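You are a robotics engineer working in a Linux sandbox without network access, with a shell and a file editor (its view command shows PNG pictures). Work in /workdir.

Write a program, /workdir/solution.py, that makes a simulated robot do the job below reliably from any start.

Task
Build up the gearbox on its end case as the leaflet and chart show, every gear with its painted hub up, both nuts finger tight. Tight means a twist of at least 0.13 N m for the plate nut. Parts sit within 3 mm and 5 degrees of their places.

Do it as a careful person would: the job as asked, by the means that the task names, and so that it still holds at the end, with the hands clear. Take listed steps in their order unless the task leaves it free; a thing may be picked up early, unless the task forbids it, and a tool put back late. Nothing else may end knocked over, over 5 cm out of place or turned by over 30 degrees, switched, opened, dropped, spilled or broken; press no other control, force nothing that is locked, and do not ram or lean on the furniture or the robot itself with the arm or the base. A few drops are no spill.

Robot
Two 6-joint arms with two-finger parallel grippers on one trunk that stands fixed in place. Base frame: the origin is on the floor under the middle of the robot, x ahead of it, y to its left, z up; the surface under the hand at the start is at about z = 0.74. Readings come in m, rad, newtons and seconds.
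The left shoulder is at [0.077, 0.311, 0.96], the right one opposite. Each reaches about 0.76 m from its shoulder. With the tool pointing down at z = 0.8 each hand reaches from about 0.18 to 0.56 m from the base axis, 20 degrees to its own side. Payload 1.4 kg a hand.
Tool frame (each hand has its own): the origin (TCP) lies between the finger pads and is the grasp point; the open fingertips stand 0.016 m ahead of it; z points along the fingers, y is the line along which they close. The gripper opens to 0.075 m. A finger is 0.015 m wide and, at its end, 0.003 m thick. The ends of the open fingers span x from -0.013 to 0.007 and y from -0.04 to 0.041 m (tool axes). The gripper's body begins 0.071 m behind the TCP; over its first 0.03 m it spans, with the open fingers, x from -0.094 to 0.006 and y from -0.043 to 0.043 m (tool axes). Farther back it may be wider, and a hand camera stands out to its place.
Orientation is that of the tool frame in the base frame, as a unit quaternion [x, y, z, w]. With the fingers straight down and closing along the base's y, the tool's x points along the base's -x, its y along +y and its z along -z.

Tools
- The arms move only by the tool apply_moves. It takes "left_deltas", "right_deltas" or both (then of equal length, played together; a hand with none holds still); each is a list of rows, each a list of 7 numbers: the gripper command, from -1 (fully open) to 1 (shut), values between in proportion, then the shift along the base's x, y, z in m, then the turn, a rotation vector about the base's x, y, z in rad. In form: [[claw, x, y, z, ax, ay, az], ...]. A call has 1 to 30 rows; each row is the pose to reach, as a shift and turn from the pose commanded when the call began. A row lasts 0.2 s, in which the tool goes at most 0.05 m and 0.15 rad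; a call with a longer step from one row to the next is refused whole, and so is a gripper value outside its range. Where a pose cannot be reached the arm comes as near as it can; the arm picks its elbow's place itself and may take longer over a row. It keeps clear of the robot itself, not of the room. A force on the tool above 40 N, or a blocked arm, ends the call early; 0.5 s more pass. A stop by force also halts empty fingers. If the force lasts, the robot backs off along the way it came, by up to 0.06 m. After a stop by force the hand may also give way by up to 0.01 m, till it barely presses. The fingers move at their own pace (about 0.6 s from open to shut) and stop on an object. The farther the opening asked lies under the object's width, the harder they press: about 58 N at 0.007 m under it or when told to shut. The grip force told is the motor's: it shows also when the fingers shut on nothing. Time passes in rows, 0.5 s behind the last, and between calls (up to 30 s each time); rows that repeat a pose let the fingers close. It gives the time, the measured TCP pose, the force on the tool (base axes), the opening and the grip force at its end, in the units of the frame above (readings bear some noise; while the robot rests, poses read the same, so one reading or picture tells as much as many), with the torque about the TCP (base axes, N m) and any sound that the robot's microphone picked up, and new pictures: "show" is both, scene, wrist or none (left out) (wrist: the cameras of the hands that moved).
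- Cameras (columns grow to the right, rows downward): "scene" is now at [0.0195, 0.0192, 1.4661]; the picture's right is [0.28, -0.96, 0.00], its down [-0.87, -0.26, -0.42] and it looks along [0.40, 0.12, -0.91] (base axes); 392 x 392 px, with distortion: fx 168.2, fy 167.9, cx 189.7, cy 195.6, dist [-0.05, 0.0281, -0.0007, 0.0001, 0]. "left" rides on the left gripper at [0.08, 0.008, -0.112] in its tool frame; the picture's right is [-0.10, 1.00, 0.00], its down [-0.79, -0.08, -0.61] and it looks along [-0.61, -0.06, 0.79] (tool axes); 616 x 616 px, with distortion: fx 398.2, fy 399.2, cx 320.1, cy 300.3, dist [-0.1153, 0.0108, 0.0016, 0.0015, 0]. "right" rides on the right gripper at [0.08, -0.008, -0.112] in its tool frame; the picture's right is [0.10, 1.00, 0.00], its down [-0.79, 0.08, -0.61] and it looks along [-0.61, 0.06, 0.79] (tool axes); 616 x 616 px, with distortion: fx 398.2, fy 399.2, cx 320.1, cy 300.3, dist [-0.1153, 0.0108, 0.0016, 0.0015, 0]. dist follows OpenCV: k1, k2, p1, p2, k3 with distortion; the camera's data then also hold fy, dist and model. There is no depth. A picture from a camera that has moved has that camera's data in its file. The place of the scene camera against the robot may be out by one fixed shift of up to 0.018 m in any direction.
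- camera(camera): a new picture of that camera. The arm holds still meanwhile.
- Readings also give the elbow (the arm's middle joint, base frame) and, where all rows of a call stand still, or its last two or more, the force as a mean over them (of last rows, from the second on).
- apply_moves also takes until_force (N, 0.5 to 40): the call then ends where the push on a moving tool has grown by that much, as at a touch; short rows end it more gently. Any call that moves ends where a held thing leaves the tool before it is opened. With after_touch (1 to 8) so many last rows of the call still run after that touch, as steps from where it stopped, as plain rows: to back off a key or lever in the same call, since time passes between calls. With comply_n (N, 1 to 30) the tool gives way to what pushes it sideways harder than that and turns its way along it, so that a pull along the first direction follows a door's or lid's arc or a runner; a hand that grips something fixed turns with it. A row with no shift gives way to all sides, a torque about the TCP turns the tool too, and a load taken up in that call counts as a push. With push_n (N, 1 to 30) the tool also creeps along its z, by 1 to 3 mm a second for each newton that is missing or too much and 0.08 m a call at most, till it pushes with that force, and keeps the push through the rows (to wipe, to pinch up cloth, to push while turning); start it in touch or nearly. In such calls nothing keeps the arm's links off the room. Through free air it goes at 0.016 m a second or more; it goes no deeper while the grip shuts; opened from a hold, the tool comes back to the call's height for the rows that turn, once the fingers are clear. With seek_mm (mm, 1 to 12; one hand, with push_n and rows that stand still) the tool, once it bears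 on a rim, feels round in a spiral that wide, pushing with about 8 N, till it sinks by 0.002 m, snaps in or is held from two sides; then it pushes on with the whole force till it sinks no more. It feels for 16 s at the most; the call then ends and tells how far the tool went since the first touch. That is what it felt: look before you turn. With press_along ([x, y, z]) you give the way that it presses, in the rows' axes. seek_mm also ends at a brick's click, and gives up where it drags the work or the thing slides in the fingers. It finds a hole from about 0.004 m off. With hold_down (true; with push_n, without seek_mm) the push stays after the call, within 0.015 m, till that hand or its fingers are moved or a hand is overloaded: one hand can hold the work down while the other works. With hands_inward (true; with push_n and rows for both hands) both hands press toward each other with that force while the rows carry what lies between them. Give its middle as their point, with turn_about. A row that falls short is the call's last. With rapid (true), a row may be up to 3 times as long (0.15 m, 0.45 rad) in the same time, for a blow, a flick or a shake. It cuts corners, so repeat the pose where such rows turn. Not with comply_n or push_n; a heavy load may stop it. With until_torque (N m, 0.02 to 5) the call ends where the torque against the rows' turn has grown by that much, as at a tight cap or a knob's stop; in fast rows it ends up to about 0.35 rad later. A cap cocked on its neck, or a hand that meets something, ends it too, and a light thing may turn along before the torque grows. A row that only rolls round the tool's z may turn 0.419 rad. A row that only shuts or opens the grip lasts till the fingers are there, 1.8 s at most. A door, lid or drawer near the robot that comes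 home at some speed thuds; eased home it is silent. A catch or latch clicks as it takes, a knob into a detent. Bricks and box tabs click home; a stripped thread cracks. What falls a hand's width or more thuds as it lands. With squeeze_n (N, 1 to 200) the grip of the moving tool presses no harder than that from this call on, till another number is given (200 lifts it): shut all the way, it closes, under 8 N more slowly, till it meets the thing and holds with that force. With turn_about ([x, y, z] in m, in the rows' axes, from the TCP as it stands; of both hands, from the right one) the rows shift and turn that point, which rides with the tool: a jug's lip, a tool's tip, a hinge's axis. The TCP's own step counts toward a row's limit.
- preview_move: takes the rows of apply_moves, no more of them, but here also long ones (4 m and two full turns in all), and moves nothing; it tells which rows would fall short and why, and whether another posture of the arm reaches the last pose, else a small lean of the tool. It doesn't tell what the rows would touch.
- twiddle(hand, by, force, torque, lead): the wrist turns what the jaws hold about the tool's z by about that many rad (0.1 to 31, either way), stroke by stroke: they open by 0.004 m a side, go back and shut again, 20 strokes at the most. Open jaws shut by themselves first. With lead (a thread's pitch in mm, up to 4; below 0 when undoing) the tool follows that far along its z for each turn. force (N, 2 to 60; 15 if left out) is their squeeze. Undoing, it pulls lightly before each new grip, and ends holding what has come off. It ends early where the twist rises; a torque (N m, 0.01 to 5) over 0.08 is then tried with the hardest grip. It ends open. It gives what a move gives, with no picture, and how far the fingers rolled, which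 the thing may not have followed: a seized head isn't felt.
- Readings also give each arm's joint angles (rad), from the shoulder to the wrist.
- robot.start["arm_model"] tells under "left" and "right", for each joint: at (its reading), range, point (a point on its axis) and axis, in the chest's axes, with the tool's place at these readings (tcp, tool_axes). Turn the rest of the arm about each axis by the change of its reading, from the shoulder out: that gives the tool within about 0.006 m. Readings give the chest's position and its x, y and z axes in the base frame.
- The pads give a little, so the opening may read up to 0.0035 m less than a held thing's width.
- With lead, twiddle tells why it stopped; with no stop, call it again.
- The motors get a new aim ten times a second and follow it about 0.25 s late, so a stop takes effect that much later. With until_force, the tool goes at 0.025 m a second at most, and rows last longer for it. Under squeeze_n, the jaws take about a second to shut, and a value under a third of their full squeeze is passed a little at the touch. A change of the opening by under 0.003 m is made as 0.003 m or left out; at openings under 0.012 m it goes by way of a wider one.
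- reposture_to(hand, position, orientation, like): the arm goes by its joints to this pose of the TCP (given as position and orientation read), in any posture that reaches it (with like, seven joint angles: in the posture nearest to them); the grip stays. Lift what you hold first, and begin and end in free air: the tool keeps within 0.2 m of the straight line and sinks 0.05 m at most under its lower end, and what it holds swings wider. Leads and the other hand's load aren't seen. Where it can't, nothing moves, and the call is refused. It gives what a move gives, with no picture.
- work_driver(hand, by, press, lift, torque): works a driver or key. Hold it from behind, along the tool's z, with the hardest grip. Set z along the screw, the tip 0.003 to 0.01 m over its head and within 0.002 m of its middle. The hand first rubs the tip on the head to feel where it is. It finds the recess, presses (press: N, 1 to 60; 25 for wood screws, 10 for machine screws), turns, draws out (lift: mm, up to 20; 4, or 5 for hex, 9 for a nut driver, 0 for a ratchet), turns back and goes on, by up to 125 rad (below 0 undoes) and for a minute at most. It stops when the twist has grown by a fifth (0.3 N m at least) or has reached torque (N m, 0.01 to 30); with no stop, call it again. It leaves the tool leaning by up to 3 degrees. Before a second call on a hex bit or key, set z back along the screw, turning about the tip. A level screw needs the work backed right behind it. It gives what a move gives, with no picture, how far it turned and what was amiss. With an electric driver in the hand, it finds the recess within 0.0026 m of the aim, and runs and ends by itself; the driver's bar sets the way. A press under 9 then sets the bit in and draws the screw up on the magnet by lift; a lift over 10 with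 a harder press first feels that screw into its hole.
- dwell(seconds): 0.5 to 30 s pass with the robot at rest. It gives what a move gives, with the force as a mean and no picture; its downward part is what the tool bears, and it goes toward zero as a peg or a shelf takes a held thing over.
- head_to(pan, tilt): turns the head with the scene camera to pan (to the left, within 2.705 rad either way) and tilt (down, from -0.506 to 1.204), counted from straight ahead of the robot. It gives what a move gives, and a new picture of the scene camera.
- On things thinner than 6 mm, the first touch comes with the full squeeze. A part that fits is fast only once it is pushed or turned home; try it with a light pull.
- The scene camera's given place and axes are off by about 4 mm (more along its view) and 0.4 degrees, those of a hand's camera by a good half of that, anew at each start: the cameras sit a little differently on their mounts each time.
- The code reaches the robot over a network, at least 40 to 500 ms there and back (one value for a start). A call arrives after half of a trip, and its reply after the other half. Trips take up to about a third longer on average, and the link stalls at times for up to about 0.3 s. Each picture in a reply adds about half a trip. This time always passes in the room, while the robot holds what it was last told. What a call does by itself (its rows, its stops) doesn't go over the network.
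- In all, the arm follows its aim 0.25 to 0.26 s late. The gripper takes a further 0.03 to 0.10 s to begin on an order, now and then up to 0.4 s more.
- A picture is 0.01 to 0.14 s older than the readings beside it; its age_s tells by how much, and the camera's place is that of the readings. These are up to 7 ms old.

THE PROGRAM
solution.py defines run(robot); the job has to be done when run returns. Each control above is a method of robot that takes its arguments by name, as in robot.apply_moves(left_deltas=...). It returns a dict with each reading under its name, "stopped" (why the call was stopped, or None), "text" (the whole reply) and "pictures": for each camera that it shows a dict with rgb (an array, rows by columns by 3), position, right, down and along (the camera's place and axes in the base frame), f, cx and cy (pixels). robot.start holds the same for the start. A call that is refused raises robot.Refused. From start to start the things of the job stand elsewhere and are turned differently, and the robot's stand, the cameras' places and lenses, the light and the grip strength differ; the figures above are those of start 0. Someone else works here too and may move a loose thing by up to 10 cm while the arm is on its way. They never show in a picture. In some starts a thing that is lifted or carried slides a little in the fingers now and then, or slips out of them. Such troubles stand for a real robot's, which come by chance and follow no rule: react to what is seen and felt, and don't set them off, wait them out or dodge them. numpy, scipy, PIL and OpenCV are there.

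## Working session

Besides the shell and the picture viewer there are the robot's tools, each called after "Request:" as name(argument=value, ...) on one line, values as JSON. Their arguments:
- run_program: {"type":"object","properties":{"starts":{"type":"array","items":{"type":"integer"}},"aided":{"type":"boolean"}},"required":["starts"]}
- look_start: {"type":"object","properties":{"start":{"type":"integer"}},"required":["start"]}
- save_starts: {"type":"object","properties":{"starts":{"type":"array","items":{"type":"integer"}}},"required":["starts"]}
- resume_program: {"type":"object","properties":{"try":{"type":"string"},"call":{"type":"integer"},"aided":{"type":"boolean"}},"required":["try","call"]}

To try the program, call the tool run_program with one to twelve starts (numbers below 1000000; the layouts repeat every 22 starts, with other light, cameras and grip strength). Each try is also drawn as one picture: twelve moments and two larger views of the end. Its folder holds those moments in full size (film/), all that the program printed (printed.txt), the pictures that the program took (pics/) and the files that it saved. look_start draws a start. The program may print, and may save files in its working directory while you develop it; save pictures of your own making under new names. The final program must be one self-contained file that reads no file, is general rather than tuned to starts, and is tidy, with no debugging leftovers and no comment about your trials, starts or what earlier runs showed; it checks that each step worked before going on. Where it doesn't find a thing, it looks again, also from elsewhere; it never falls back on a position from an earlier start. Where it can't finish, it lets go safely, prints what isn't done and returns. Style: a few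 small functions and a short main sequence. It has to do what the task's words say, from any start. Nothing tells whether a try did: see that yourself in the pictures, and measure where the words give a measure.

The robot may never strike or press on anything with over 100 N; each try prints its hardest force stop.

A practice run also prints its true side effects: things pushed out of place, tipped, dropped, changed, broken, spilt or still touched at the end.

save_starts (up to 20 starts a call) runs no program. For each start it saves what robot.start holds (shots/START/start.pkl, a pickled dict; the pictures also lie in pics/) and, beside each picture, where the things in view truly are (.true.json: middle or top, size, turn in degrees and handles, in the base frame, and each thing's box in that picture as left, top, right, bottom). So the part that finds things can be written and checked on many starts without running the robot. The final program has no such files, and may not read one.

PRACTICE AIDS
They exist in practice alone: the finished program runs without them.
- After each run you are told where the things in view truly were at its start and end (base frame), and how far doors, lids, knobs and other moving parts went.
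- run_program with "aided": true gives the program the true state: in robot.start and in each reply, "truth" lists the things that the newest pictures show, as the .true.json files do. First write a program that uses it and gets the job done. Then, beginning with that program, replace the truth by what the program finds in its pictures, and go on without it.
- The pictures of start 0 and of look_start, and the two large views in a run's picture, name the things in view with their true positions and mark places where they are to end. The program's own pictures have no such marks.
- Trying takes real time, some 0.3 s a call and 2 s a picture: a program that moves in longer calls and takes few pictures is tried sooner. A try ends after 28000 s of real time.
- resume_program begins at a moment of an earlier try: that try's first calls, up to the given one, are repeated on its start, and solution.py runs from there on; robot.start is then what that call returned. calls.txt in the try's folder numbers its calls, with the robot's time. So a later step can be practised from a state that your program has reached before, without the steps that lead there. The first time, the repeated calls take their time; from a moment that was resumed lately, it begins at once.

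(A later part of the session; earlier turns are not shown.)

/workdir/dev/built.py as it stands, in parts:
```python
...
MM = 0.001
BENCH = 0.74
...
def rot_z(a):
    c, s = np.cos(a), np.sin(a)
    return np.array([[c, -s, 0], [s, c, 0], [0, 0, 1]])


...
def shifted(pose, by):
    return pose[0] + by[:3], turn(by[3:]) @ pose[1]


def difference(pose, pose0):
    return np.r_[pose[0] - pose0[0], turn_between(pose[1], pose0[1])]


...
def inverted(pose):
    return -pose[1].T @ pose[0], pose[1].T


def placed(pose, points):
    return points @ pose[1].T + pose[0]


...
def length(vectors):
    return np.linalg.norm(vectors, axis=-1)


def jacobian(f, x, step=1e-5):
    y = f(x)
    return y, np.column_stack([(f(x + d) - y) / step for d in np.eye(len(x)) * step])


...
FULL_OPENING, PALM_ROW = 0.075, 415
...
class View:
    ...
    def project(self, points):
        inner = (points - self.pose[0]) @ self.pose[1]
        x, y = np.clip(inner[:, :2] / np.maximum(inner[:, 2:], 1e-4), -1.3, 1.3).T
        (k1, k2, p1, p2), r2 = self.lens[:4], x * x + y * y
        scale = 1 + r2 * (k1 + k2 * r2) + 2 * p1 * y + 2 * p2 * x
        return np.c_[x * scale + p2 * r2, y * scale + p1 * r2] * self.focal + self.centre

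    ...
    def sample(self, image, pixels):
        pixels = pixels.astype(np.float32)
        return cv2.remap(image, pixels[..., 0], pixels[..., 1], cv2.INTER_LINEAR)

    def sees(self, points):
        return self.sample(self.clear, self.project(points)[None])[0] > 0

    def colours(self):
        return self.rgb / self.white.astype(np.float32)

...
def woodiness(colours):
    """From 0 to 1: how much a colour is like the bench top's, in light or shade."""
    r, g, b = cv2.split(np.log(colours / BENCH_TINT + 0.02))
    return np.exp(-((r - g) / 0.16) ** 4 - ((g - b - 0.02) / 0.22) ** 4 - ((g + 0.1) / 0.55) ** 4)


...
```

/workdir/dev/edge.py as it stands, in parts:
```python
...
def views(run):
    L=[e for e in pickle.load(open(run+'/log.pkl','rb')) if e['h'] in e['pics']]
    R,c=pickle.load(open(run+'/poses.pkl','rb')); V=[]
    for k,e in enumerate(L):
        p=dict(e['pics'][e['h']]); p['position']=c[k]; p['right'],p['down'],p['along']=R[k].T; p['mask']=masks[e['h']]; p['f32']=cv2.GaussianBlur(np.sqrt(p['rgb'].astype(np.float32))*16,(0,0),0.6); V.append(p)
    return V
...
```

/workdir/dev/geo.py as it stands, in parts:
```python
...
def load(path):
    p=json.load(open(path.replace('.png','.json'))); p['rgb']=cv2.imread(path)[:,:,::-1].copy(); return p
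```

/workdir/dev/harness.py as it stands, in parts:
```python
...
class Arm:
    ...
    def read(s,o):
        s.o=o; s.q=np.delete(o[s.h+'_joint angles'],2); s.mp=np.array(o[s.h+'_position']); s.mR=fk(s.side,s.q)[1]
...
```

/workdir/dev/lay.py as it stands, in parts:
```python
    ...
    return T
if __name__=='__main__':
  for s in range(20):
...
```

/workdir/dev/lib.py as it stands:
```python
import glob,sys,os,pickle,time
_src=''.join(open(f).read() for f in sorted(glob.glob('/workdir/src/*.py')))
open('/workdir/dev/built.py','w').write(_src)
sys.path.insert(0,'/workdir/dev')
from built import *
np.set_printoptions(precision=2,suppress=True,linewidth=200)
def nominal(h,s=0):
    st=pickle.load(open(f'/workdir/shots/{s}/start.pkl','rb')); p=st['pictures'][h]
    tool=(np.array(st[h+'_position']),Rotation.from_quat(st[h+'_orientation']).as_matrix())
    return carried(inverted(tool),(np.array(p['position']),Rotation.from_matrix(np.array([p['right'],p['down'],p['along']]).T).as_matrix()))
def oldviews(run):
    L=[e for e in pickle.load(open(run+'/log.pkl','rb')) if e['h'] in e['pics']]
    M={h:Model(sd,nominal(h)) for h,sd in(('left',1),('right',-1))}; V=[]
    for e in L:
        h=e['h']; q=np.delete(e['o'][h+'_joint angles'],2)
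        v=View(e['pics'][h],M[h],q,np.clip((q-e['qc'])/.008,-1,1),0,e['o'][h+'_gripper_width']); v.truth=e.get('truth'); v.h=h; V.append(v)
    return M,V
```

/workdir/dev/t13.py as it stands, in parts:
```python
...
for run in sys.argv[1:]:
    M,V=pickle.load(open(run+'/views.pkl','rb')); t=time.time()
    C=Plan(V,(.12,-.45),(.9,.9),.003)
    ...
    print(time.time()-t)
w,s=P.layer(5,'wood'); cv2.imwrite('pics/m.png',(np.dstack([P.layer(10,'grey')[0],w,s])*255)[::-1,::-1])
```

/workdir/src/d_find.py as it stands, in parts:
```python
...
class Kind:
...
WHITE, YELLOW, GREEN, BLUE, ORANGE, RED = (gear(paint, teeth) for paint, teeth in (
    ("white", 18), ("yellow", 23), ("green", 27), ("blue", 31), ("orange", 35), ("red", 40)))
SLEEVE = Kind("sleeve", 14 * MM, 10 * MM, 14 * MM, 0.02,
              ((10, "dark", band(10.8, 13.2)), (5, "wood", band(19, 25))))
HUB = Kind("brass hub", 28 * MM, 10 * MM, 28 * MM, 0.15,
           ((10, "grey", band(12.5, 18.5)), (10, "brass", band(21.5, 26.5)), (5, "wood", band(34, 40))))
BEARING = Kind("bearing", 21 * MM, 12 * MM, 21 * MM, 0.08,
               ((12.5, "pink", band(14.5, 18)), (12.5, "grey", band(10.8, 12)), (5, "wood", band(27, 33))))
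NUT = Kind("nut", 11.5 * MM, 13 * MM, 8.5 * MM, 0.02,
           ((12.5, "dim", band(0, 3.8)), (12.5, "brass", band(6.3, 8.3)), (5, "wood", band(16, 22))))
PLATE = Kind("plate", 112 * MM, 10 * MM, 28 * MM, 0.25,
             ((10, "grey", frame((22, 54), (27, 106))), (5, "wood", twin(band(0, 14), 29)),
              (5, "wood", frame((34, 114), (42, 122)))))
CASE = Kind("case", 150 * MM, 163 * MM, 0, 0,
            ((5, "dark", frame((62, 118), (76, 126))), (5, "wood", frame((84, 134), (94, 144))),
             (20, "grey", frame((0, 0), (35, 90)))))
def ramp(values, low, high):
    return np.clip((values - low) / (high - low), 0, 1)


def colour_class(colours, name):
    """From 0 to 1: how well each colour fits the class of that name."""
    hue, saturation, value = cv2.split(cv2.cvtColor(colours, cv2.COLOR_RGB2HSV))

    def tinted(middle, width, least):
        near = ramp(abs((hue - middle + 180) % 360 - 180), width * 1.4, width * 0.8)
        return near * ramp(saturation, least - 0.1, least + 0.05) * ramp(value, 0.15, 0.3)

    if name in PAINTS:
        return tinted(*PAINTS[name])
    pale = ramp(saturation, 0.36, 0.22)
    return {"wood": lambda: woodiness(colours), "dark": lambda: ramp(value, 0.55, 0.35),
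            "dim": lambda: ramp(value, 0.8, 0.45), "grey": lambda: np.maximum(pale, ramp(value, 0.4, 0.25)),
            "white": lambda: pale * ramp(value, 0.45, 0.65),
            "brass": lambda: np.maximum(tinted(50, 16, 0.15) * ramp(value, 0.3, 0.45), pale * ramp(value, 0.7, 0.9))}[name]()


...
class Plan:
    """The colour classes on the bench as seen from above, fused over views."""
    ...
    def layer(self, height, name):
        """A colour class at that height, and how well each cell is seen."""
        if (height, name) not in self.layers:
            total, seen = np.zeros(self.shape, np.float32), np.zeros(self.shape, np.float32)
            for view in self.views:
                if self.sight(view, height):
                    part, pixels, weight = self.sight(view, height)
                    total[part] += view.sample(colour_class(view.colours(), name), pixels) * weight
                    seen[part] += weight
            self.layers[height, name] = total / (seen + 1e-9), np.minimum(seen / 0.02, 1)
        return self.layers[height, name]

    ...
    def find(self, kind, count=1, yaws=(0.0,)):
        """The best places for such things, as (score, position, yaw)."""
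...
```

```bash
cd /workdir && python - <<'E'
s=open('src/d_find.py').read()
s=s.replace('''    return {"wood": lambda: woodiness(colours), "dark": lambda: ramp(value, 0.55, 0.35),
            "dim": lambda: ramp(value, 0.8, 0.45), "grey": lambda: np.maximum(pale, ramp(value, 0.4, 0.25)),
            "white": lambda: pale * ramp(value, 0.45, 0.65),
            "brass": lambda: np.maximum(tinted(50, 16, 0.15) * ramp(value, 0.3, 0.45), pale * ramp(value, 0.7, 0.9))}[name]()
''','''    if name == "brass":
        golden = tinted(50, 16, 0.15) * ramp(value, 0.3, 0.45) * (1 - 0.8 * woodiness(colours))
        return np.maximum(golden, pale * ramp(value, 0.8, 1.0))
    return {"dark": ramp(value, 0.55, 0.35), "dim": ramp(value, 0.8, 0.45), "white": pale * ramp(value, 0.45, 0.65),
            "grey": np.maximum(pale, ramp(value, 0.4, 0.25))}[name]
''')
s=s.replace('''    hue, saturation, value = cv2.split(cv2.cvtColor(colours, cv2.COLOR_RGB2HSV))
''','''    if name == "wood":
        return woodiness(colours)
    hue, saturation, value = cv2.split(cv2.cvtColor(colours, cv2.COLOR_RGB2HSV))
''')
s=s.replace("view.sample(colour_class(view.colours(), name), pixels)","view.sample(colour_class(view.colours()[:PALM_ROW], name), pixels)")
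s+='''# ---------------------------------------------------------------- measuring by edges

def arc(x, y, z, radius, middle=0.0, half=np.pi, count=28):
    """Points on a level circle, each with the edge's direction there."""
    a = middle + half * (2 * (np.arange(count) + 0.5) / count - 1)
    return np.c_[x + radius * np.cos(a), y + radius * np.sin(a), z + 0 * a, -np.sin(a), np.cos(a), 0 * a]


def segment(a, b, count):
    a, b = np.array(a), np.array(b)
    return np.c_[a + (b - a) * ((np.arange(count) + 0.5) / count)[:, None], np.tile((b - a) / length(b - a), (count, 1))]


def bearing_of(vector):
    return np.arctan2(vector[1], vector[0])


def flanks(x, y, low, high, radius, eye, count):
    """The two upright edges of a cylinder, as seen from `eye`."""
    way = eye[:2] - (x, y)
    angles = bearing_of(way) + np.arccos(min(1, radius / length(way))) * np.array([-1, 1])
    feet = np.c_[x + radius * np.cos(angles), y + radius * np.sin(angles)]
    return np.vstack([segment([*foot, low], [*foot, high], count) for foot in feet])


def rectangle(half_x, half_y, z, count):
    corners = np.array([[-1, -1, 1], [1, -1, 1], [1, 1, 1], [-1, 1, 1]]) * [half_x, half_y, z]
    return np.vstack([segment(a, b, count) for a, b in zip(corners, np.roll(corners, -1, 0))])


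def block_outline(half_x, half_y, height, eye):
    """The outline of a flat block: its foot on the sides that face the eye, its top on the others."""
    edges = rectangle(half_x, half_y, height, 20)
    edges[np.cross(eye - edges[:, :3], edges[:, 3:])[:, 2] > 0, 2] = 0
    return edges


def trace(view, points, directions, reach):
    """The strongest edge near each point: its pixel, its normal, and whether there is one."""
    pixels = view.project(points)
    along = view.project(points + directions * 1e-4) - pixels
    along /= length(along)[:, None] + 1e-12
    normals, steps = along[:, ::-1] * [-1, 1], np.arange(-reach - 1, reach + 1.1, 0.5)
    image = np.sqrt(view.colours())
    profile = sum(view.sample(image, (pixels + k * along)[:, None] + normals[:, None] * steps[:, None]) for k in (-1, 0, 1))
    slope, steps = length(profile[:, 2:] - profile[:, :-2]) / 3, steps[1:-1]
    best = (slope * np.exp(-0.8 * (steps / reach) ** 2))[:, 1:-1].argmax(1) + 1
    before, top, after = (slope[np.arange(len(best)), best + k] for k in (-1, 0, 1))
    offset = steps[best] + np.clip((before - after) / (2 * (before - 2 * top + after) - 1e-9), -1, 1) / 2
    return pixels + normals * offset[:, None], normals, view.sees(points) & (top > 0.025) & (top >= np.maximum(before, after))


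def fit_edges(views, outline, pose, doubt, reaches=(6, 3, 2)):
    """Shifts and turns a thing, within `doubt`, till its outline lies on edges; gives its pose and the share that does."""
    x, doubt = np.zeros(6), np.array(doubt) + 1e-6
    for reach in reaches:
        now, found = shifted(pose, x), []
        for view in views:
            edges = outline(placed(inverted(now), view.pose[0]))
            pixels, normals, good = trace(view, placed(now, edges[:, :3]), edges[:, 3:] @ now[1].T, reach)
            found.append((view, edges[good, :3], pixels[good], normals[good]))

        def misses(by):
            moved = shifted(pose, by)
            return np.concatenate([((v.project(placed(moved, p)) - at) * n).sum(1) for v, p, at, n in found])

        for _ in range(4):
            miss, slopes = jacobian(misses, x)
            weight = 1 / (1 + (miss / (reach / 4)) ** 2)
            x -= np.linalg.solve((slopes.T * weight) @ slopes + np.diag(doubt ** -2.0),
                                 slopes.T @ (weight * miss) + x / doubt ** 2)
    now = shifted(pose, x)
    shown = sum(v.sees(placed(now, outline(placed(inverted(now), v.pose[0]))[:, :3])).sum() for v in views)
    return now, (abs(misses(x)) < 0.8).sum() / max(shown, 12)


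def standing(position, yaw=0.0, height=0.0):
    return np.r_[position[:2], BENCH + height], rot_z(yaw)


# Posts of the case: x, y, radius, foot, top.
SHORT, LEFT, RIGHT = (np.array(post) * MM for post in ((-35.5, 49.5, 9.9, 27, 54), (0, 29, 9.9, 27, 157), (0, -29, 9.9, 27, 157)))
PILLARS = np.array([(0, 92, 11, 20, 143.5), (0, -92, 11, 20, 143.5)]) * MM
STUDS = np.array([(0, 92, 4.9, 143.5, 163), (0, -92, 4.9, 143.5, 163)]) * MM


def case_outline(eye, covered=0.0):
    """The case's edges; the shafts are hidden up to the height `covered`."""
    edges = [block_outline(78 * MM, 128 * MM, 8 * MM, eye)]
    for x, y, radius, foot, top in (LEFT, RIGHT):
        edges += [arc(x, y, top, 7.8 * MM), flanks(x, y, min(max(foot, covered, 70 * MM), top - 8 * MM), top - 3 * MM, radius, eye, 12)]
    edges += [flanks(x, y, 60 * MM, top - 3 * MM, radius, eye, 8) for x, y, radius, foot, top in PILLARS]
    return np.vstack(edges + [arc(x, y, top, 4 * MM, count=14) for x, y, radius, foot, top in STUDS])


def part_outline(kind, eye):
    """A part's edges in its own frame: the origin under its middle, z up."""
    near = bearing_of(eye)
    if kind is PLATE:
        holes = [arc(0, y * MM, kind.height, r * MM) for y, r in ((29, 21.35), (-29, 21.35), (92, 5.15), (-92, 5.15))]
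        return np.vstack([block_outline(28 * MM, 108 * MM, kind.height, eye)] + holes)
    if kind is NUT:
        corners = arc(0, 0, kind.height, kind.neck / np.cos(np.pi / 6), count=6)[:, :3]
        sides = [segment(a, b, 5) for a, b in zip(corners, np.roll(corners, -1, 0))]
        return np.vstack(sides + [arc(0, 0, kind.height, 5 * MM), arc(0, 0, 0, kind.radius, near, 1.4, 14)])
    foot = kind.height - 10 * MM if kind.radius > kind.neck else 0
    rings = {HUB: [20 * MM], BEARING: [13.2 * MM, 19 * MM]}.get(kind, [])
    return np.vstack([arc(0, 0, kind.height, r) for r in [10.9 * MM, kind.neck] + rings]
                     + [arc(0, 0, foot, kind.neck, near, 1.3, 14), flanks(0, 0, foot, kind.height, kind.neck, eye, 3)])


'''
open('src/d_find.py','w').write(s)
E
cat > dev/t15.py <<'E'
from lib import *
KINDS={WHITE:1,YELLOW:2,GREEN:2,BLUE:2,ORANGE:1,RED:1,SLEEVE:4,HUB:2,BEARING:2,NUT:2}
def draw(v,pose,outline,sc=3,half=None):
    E=outline(placed(inverted(pose),v.pose[0])); u=v.project(placed(pose,E[:,:3]))
    im=cv2.resize(v.rgb[:,:,::-1],None,fx=sc,fy=sc,interpolation=cv2.INTER_CUBIC)
    for p in (u+.5)*sc-.5: cv2.circle(im,tuple((p*16).astype(int)),14,(255,0,255),-1,cv2.LINE_AA,4)
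    if half:
        x,y=(u.mean(0)*sc).astype(int); im=np.pad(im,((half*4,)*2,(half*4,)*2,(0,0)))[y+3*half:y+5*half,x+3*half:x+5*half]
    return im[::-1,::-1]
if __name__=='__main__':
  ims=[]
  for run in sys.argv[1:]:
    M,V=pickle.load(open(run+'/views.pkl','rb')); t=time.time()
    C=Plan(V,(.12,-.45),(.9,.9),.003)
    s,p,y=C.find(CASE,1,np.radians(np.arange(-12,13,2)))[0]
    case,sh=fit_edges(V,case_outline,standing(p,y),[.01,.01,0,0,0,.05],(8,5,3,2)); print(run,p*1e3,case[0]*1e3,np.degrees(bearing_of(case[1][:,0])),sh,time.time()-t)
    print(' free',difference(fit_edges(V,case_outline,case,[.01]*3+[.05]*3,(3,2))[0],case)*1e3)
    print(' single',np.array([difference(fit_edges([v],case_outline,case,[.003,.003,0,0,0,0.],(3,2))[0],case)[:2]*1e3 for v in V if v.sees(placed(case,np.array([[0,0,.157]])))[0]]).round(1).tolist())
    P=Plan(V,(.12,-.45),(.9,.9),.00125)
    for k,n in KINDS.items():
        F=P.find(k,n+1); out=[]
        for s,p,y in F[:n]:
            W=[v for v in V if v.sees(standing(p)[0][None])[0] and length(v.pose[0][:2]-p)<.42]
            pose,sh=max([fit_edges(W,lambda e:part_outline(k,e),standing(p,y),[.003,.003,0,0,0,.2*(k is NUT)],(3,2)) for y in ((0,.35,.7) if k is NUT else (0,))],key=lambda a:a[1])
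            out.append(f'{s:.2f} {(pose[0][:2]-p)*1e3} {len(W)} {sh:.2f} |')
            if W: ims.append(draw(min(W,key=lambda v:length(v.pose[0][:2]-p)),pose,lambda e:part_outline(k,e),2,50))
        print('  ',k.name,*out,'next %.2f'%F[n][0])
    ims+=[ims[0]*0]*(-len(ims)%19)
  cv2.imwrite('pics/m.png',np.vstack([np.hstack(ims[i:i+19]) for i in range(0,len(ims),19)]))
E
python dev/t15.py runs/008_start{19,1,8,13} runs/004_start0
```

```text
runs/008_start19 [411.78 203.16] [412.1  202.29 740.  ] -1.2118931119876617 0.5612353567625133 2.8996775150299072
 free [ 0.06  0.23 -0.31  1.84 -0.02  0.38]
 single [[-0.4, 0.0], [0.4, -0.2], [-0.5, -0.3], [0.3, -0.2], [0.0, 0.2], [0.6, 1.0]]
   white gear 0.77 [-0.17 -0.19] 7 0.18 | next 0.13
   yellow gear 0.51 [ 0.59 -0.46] 2 0.31 | 0.36 [ 0.02 -0.22] 2 0.32 | next 0.02
   green gear 0.75 [0.72 0.43] 2 0.29 | 0.48 [0.06 0.26] 6 0.33 | next 0.00
   blue gear 0.81 [0.24 0.04] 3 0.23 | 0.68 [1.02 0.36] 6 0.31 | next 0.05
   orange gear 0.79 [0.99 0.14] 2 0.27 | next 0.08
   red gear 0.73 [0.24 0.03] 3 0.28 | next 0.02
   sleeve 0.94 [1.21 0.13] 10 0.53 | 0.93 [ 0.32 -0.44] 2 0.75 | 0.88 [ 1.41 -0.72] 5 0.49 | 0.87 [1.26 0.39] 12 0.46 | next 0.63
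   brass hub 0.89 [ 0.03 -0.01] 9 0.73 | 0.87 [ 0.17 -0.01] 10 0.66 | next 0.43
   bearing 0.88 [ 0.18 -0.2 ] 3 0.55 | 0.80 [ 0.01 -0.13] 6 0.49 | next 0.16
   nut 0.81 [0.14 0.21] 7 0.70 | 0.56 [0.78 0.19] 8 0.74 | next 0.50
runs/008_start1 [493.3  112.82] [493.23 111.16 740.  ] -0.12226787660491488 0.39878179863848084 2.417867422103882
 free [ 0.04  0.32 -0.2   2.62  0.22  1.12]
 single [[0.1, -0.3], [0.3, 0.3], [0.0, -0.2], [-0.6, 0.3], [-0.5, 0.1], [0.1, -0.1], [-0.7, -0.4], [1.1, -1.3], [1.1, 1.9], [0.5, 0.9], [0.2, 0.3], [0.3, 0.3], [0.3, 0.8], [1.6, 0.9]]
   white gear 0.72 [-0.01  0.74] 7 0.18 | next 0.16
   yellow gear 0.40 [-0.15  0.07] 8 0.16 | 0.34 [-0.58 -0.3 ] 3 0.21 | next 0.02
   green gear 0.77 [0.72 0.39] 3 0.23 | 0.57 [0.7  0.25] 7 0.30 | next 0.02
   blue gear 0.72 [0.16 0.29] 8 0.16 | 0.66 [1.01 0.6 ] 7 0.23 | next 0.04
   orange gear 0.59 [-0.36  0.6 ] 4 0.22 | next 0.06
   red gear 0.68 [1.28 0.57] 4 0.28 | next 0.03
   sleeve 0.87 [0.92 0.15] 8 0.28 | 0.85 [0.56 0.11] 8 0.29 | 0.82 [ 0.54 -0.02] 5 0.32 | 0.73 [ 0.89 -0.53] 6 0.41 | next 0.47
   brass hub 0.95 [0.11 0.07] 7 0.60 | 0.76 [-0.24 -1.04] 3 0.61 | next 0.70
   bearing 0.83 [-0.09 -0.08] 8 0.37 | 0.68 [0.   0.12] 2 0.36 | next 0.13
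   nut 0.81 [0.07 0.28] 9 0.52 | 0.50 [ 0.2  -0.06] 4 0.49 | next 0.44
runs/008_start8 [495.68  16.44] [495.25  15.28 740.  ] 0.2410406643432851 0.6688077077478924 2.5060458183288574
 free [ 0.    0.09 -0.31  0.06  1.06  0.4 ]
 single [[0.1, -1.7], [-0.1, 0.2], [0.5, 0.6], [0.4, 0.6], [-0.3, -0.2], [-0.1, -0.0], [-0.3, -0.2], [0.1, -0.2], [-0.1, 0.3], [0.6, 0.2]]
   white gear 0.71 [-0.43  0.22] 7 0.29 | next 0.16
   yellow gear 0.55 [-0.39  0.14] 8 0.25 | 0.53 [-0.45 -0.62] 9 0.37 | next 0.06
   green gear 0.64 [ 0.6  -0.03] 5 0.37 | 0.54 [-0.21 -0.28] 9 0.28 | next 0.02
   blue gear 0.67 [0.61 0.42] 5 0.37 | 0.46 [0.21 0.24] 6 0.40 | next 0.06
   orange gear 0.75 [-0.12  0.52] 6 0.29 | next 0.08
   red gear 0.69 [0.82 0.35] 4 0.46 | next 0.03
   sleeve 0.85 [ 1.47 -0.41] 4 0.43 | 0.81 [ 0.17 -0.28] 5 0.30 | 0.79 [0.25 0.17] 2 0.30 | 0.77 [0.31 0.27] 4 0.38 | next 0.46
   brass hub 0.95 [0.03 0.03] 9 0.77 | 0.77 [ 0.24 -0.15] 2 0.86 | next 0.56
   bearing 0.91 [ 0.13 -0.3 ] 3 0.50 | 0.73 [ 0.27 -0.15] 2 0.51 | next 0.13
   nut 0.90 [-0.19  0.23] 2 0.81 | 0.47 [1.28 0.05] 2 0.65 | next 0.42
runs/008_start13 [501.99 197.62] [501.47 195.73 740.  ] -1.9874346503205031 0.6874706710464571 2.5346839427948
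 free [-0.   -0.04 -0.3   0.34  0.82  0.38]
 single [[0.1, -0.0], [0.2, -0.5], [-0.6, -0.2], [-0.2, 0.2], [0.1, -0.0], [-0.4, -0.3], [0.5, -0.2]]
   white gear 0.70 [-0.22 -0.51] 4 0.54 | next 0.12
   yellow gear 0.51 [-0.85 -0.1 ] 4 0.40 | 0.40 [-0.48 -0.24] 2 0.46 | next 0.02
   green gear 0.78 [ 0.9  -0.57] 2 0.47 | 0.62 [-0.03 -0.08] 8 0.37 | next 0.03
   blue gear 0.79 [-0.29 -0.04] 4 0.35 | 0.30 [ 0.31 -0.08] 5 0.38 | next 0.05
   orange gear 0.88 [ 0.56 -0.01] 3 0.37 | next 0.08
   red gear 0.73 [-0.03  0.29] 1 0.53 | next 0.06
   sleeve 0.90 [ 1.66 -0.42] 9 0.49 | 0.89 [ 0.54 -0.03] 7 0.64 | 0.89 [ 1.49 -0.28] 9 0.50 | 0.83 [ 1.15 -0.63] 8 0.68 | next 0.47Traceback (most recent call last):
  File "/workdir/dev/t15.py", line 24, in <module>
    pose,sh=max([fit_edges(W,lambda e:part_outline(k,e),standing(p,y),[.003,.003,0,0,0,.2*(k is NUT)],(3,2)) for y in ((0,.35,.7) if k is NUT else (0,))],key=lambda a:a[1])
                 ~~~~~~~~~^^^^^^^^^^^^^^^^^^^^^^^^^^^^^^^^^^^^^^^^^^^^^^^^^^^^^^^^^^^^^^^^^^^^^^^^^^^^^^^^^^
  File "/workdir/dev/built.py", line 639, in fit_edges
    miss, slopes = jacobian(misses, x)
                   ~~~~~~~~^^^^^^^^^^^
  File "/workdir/dev/built.py", line 81, in jacobian
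    y = f(x)
  File "/workdir/dev/built.py", line 636, in misses
    return np.concatenate([((v.project(placed(moved, p)) - at) * n).sum(1) for v, p, at, n in found])
           ~~~~~~~~~~~~~~^^^^^^^^^^^^^^^^^^^^^^^^^^^^^^^^^^^^^^^^^^^^^^^^^^^^^^^^^^^^^^^^^^^^^^^^^^^^
ValueError: need at least one array to concatenate
```

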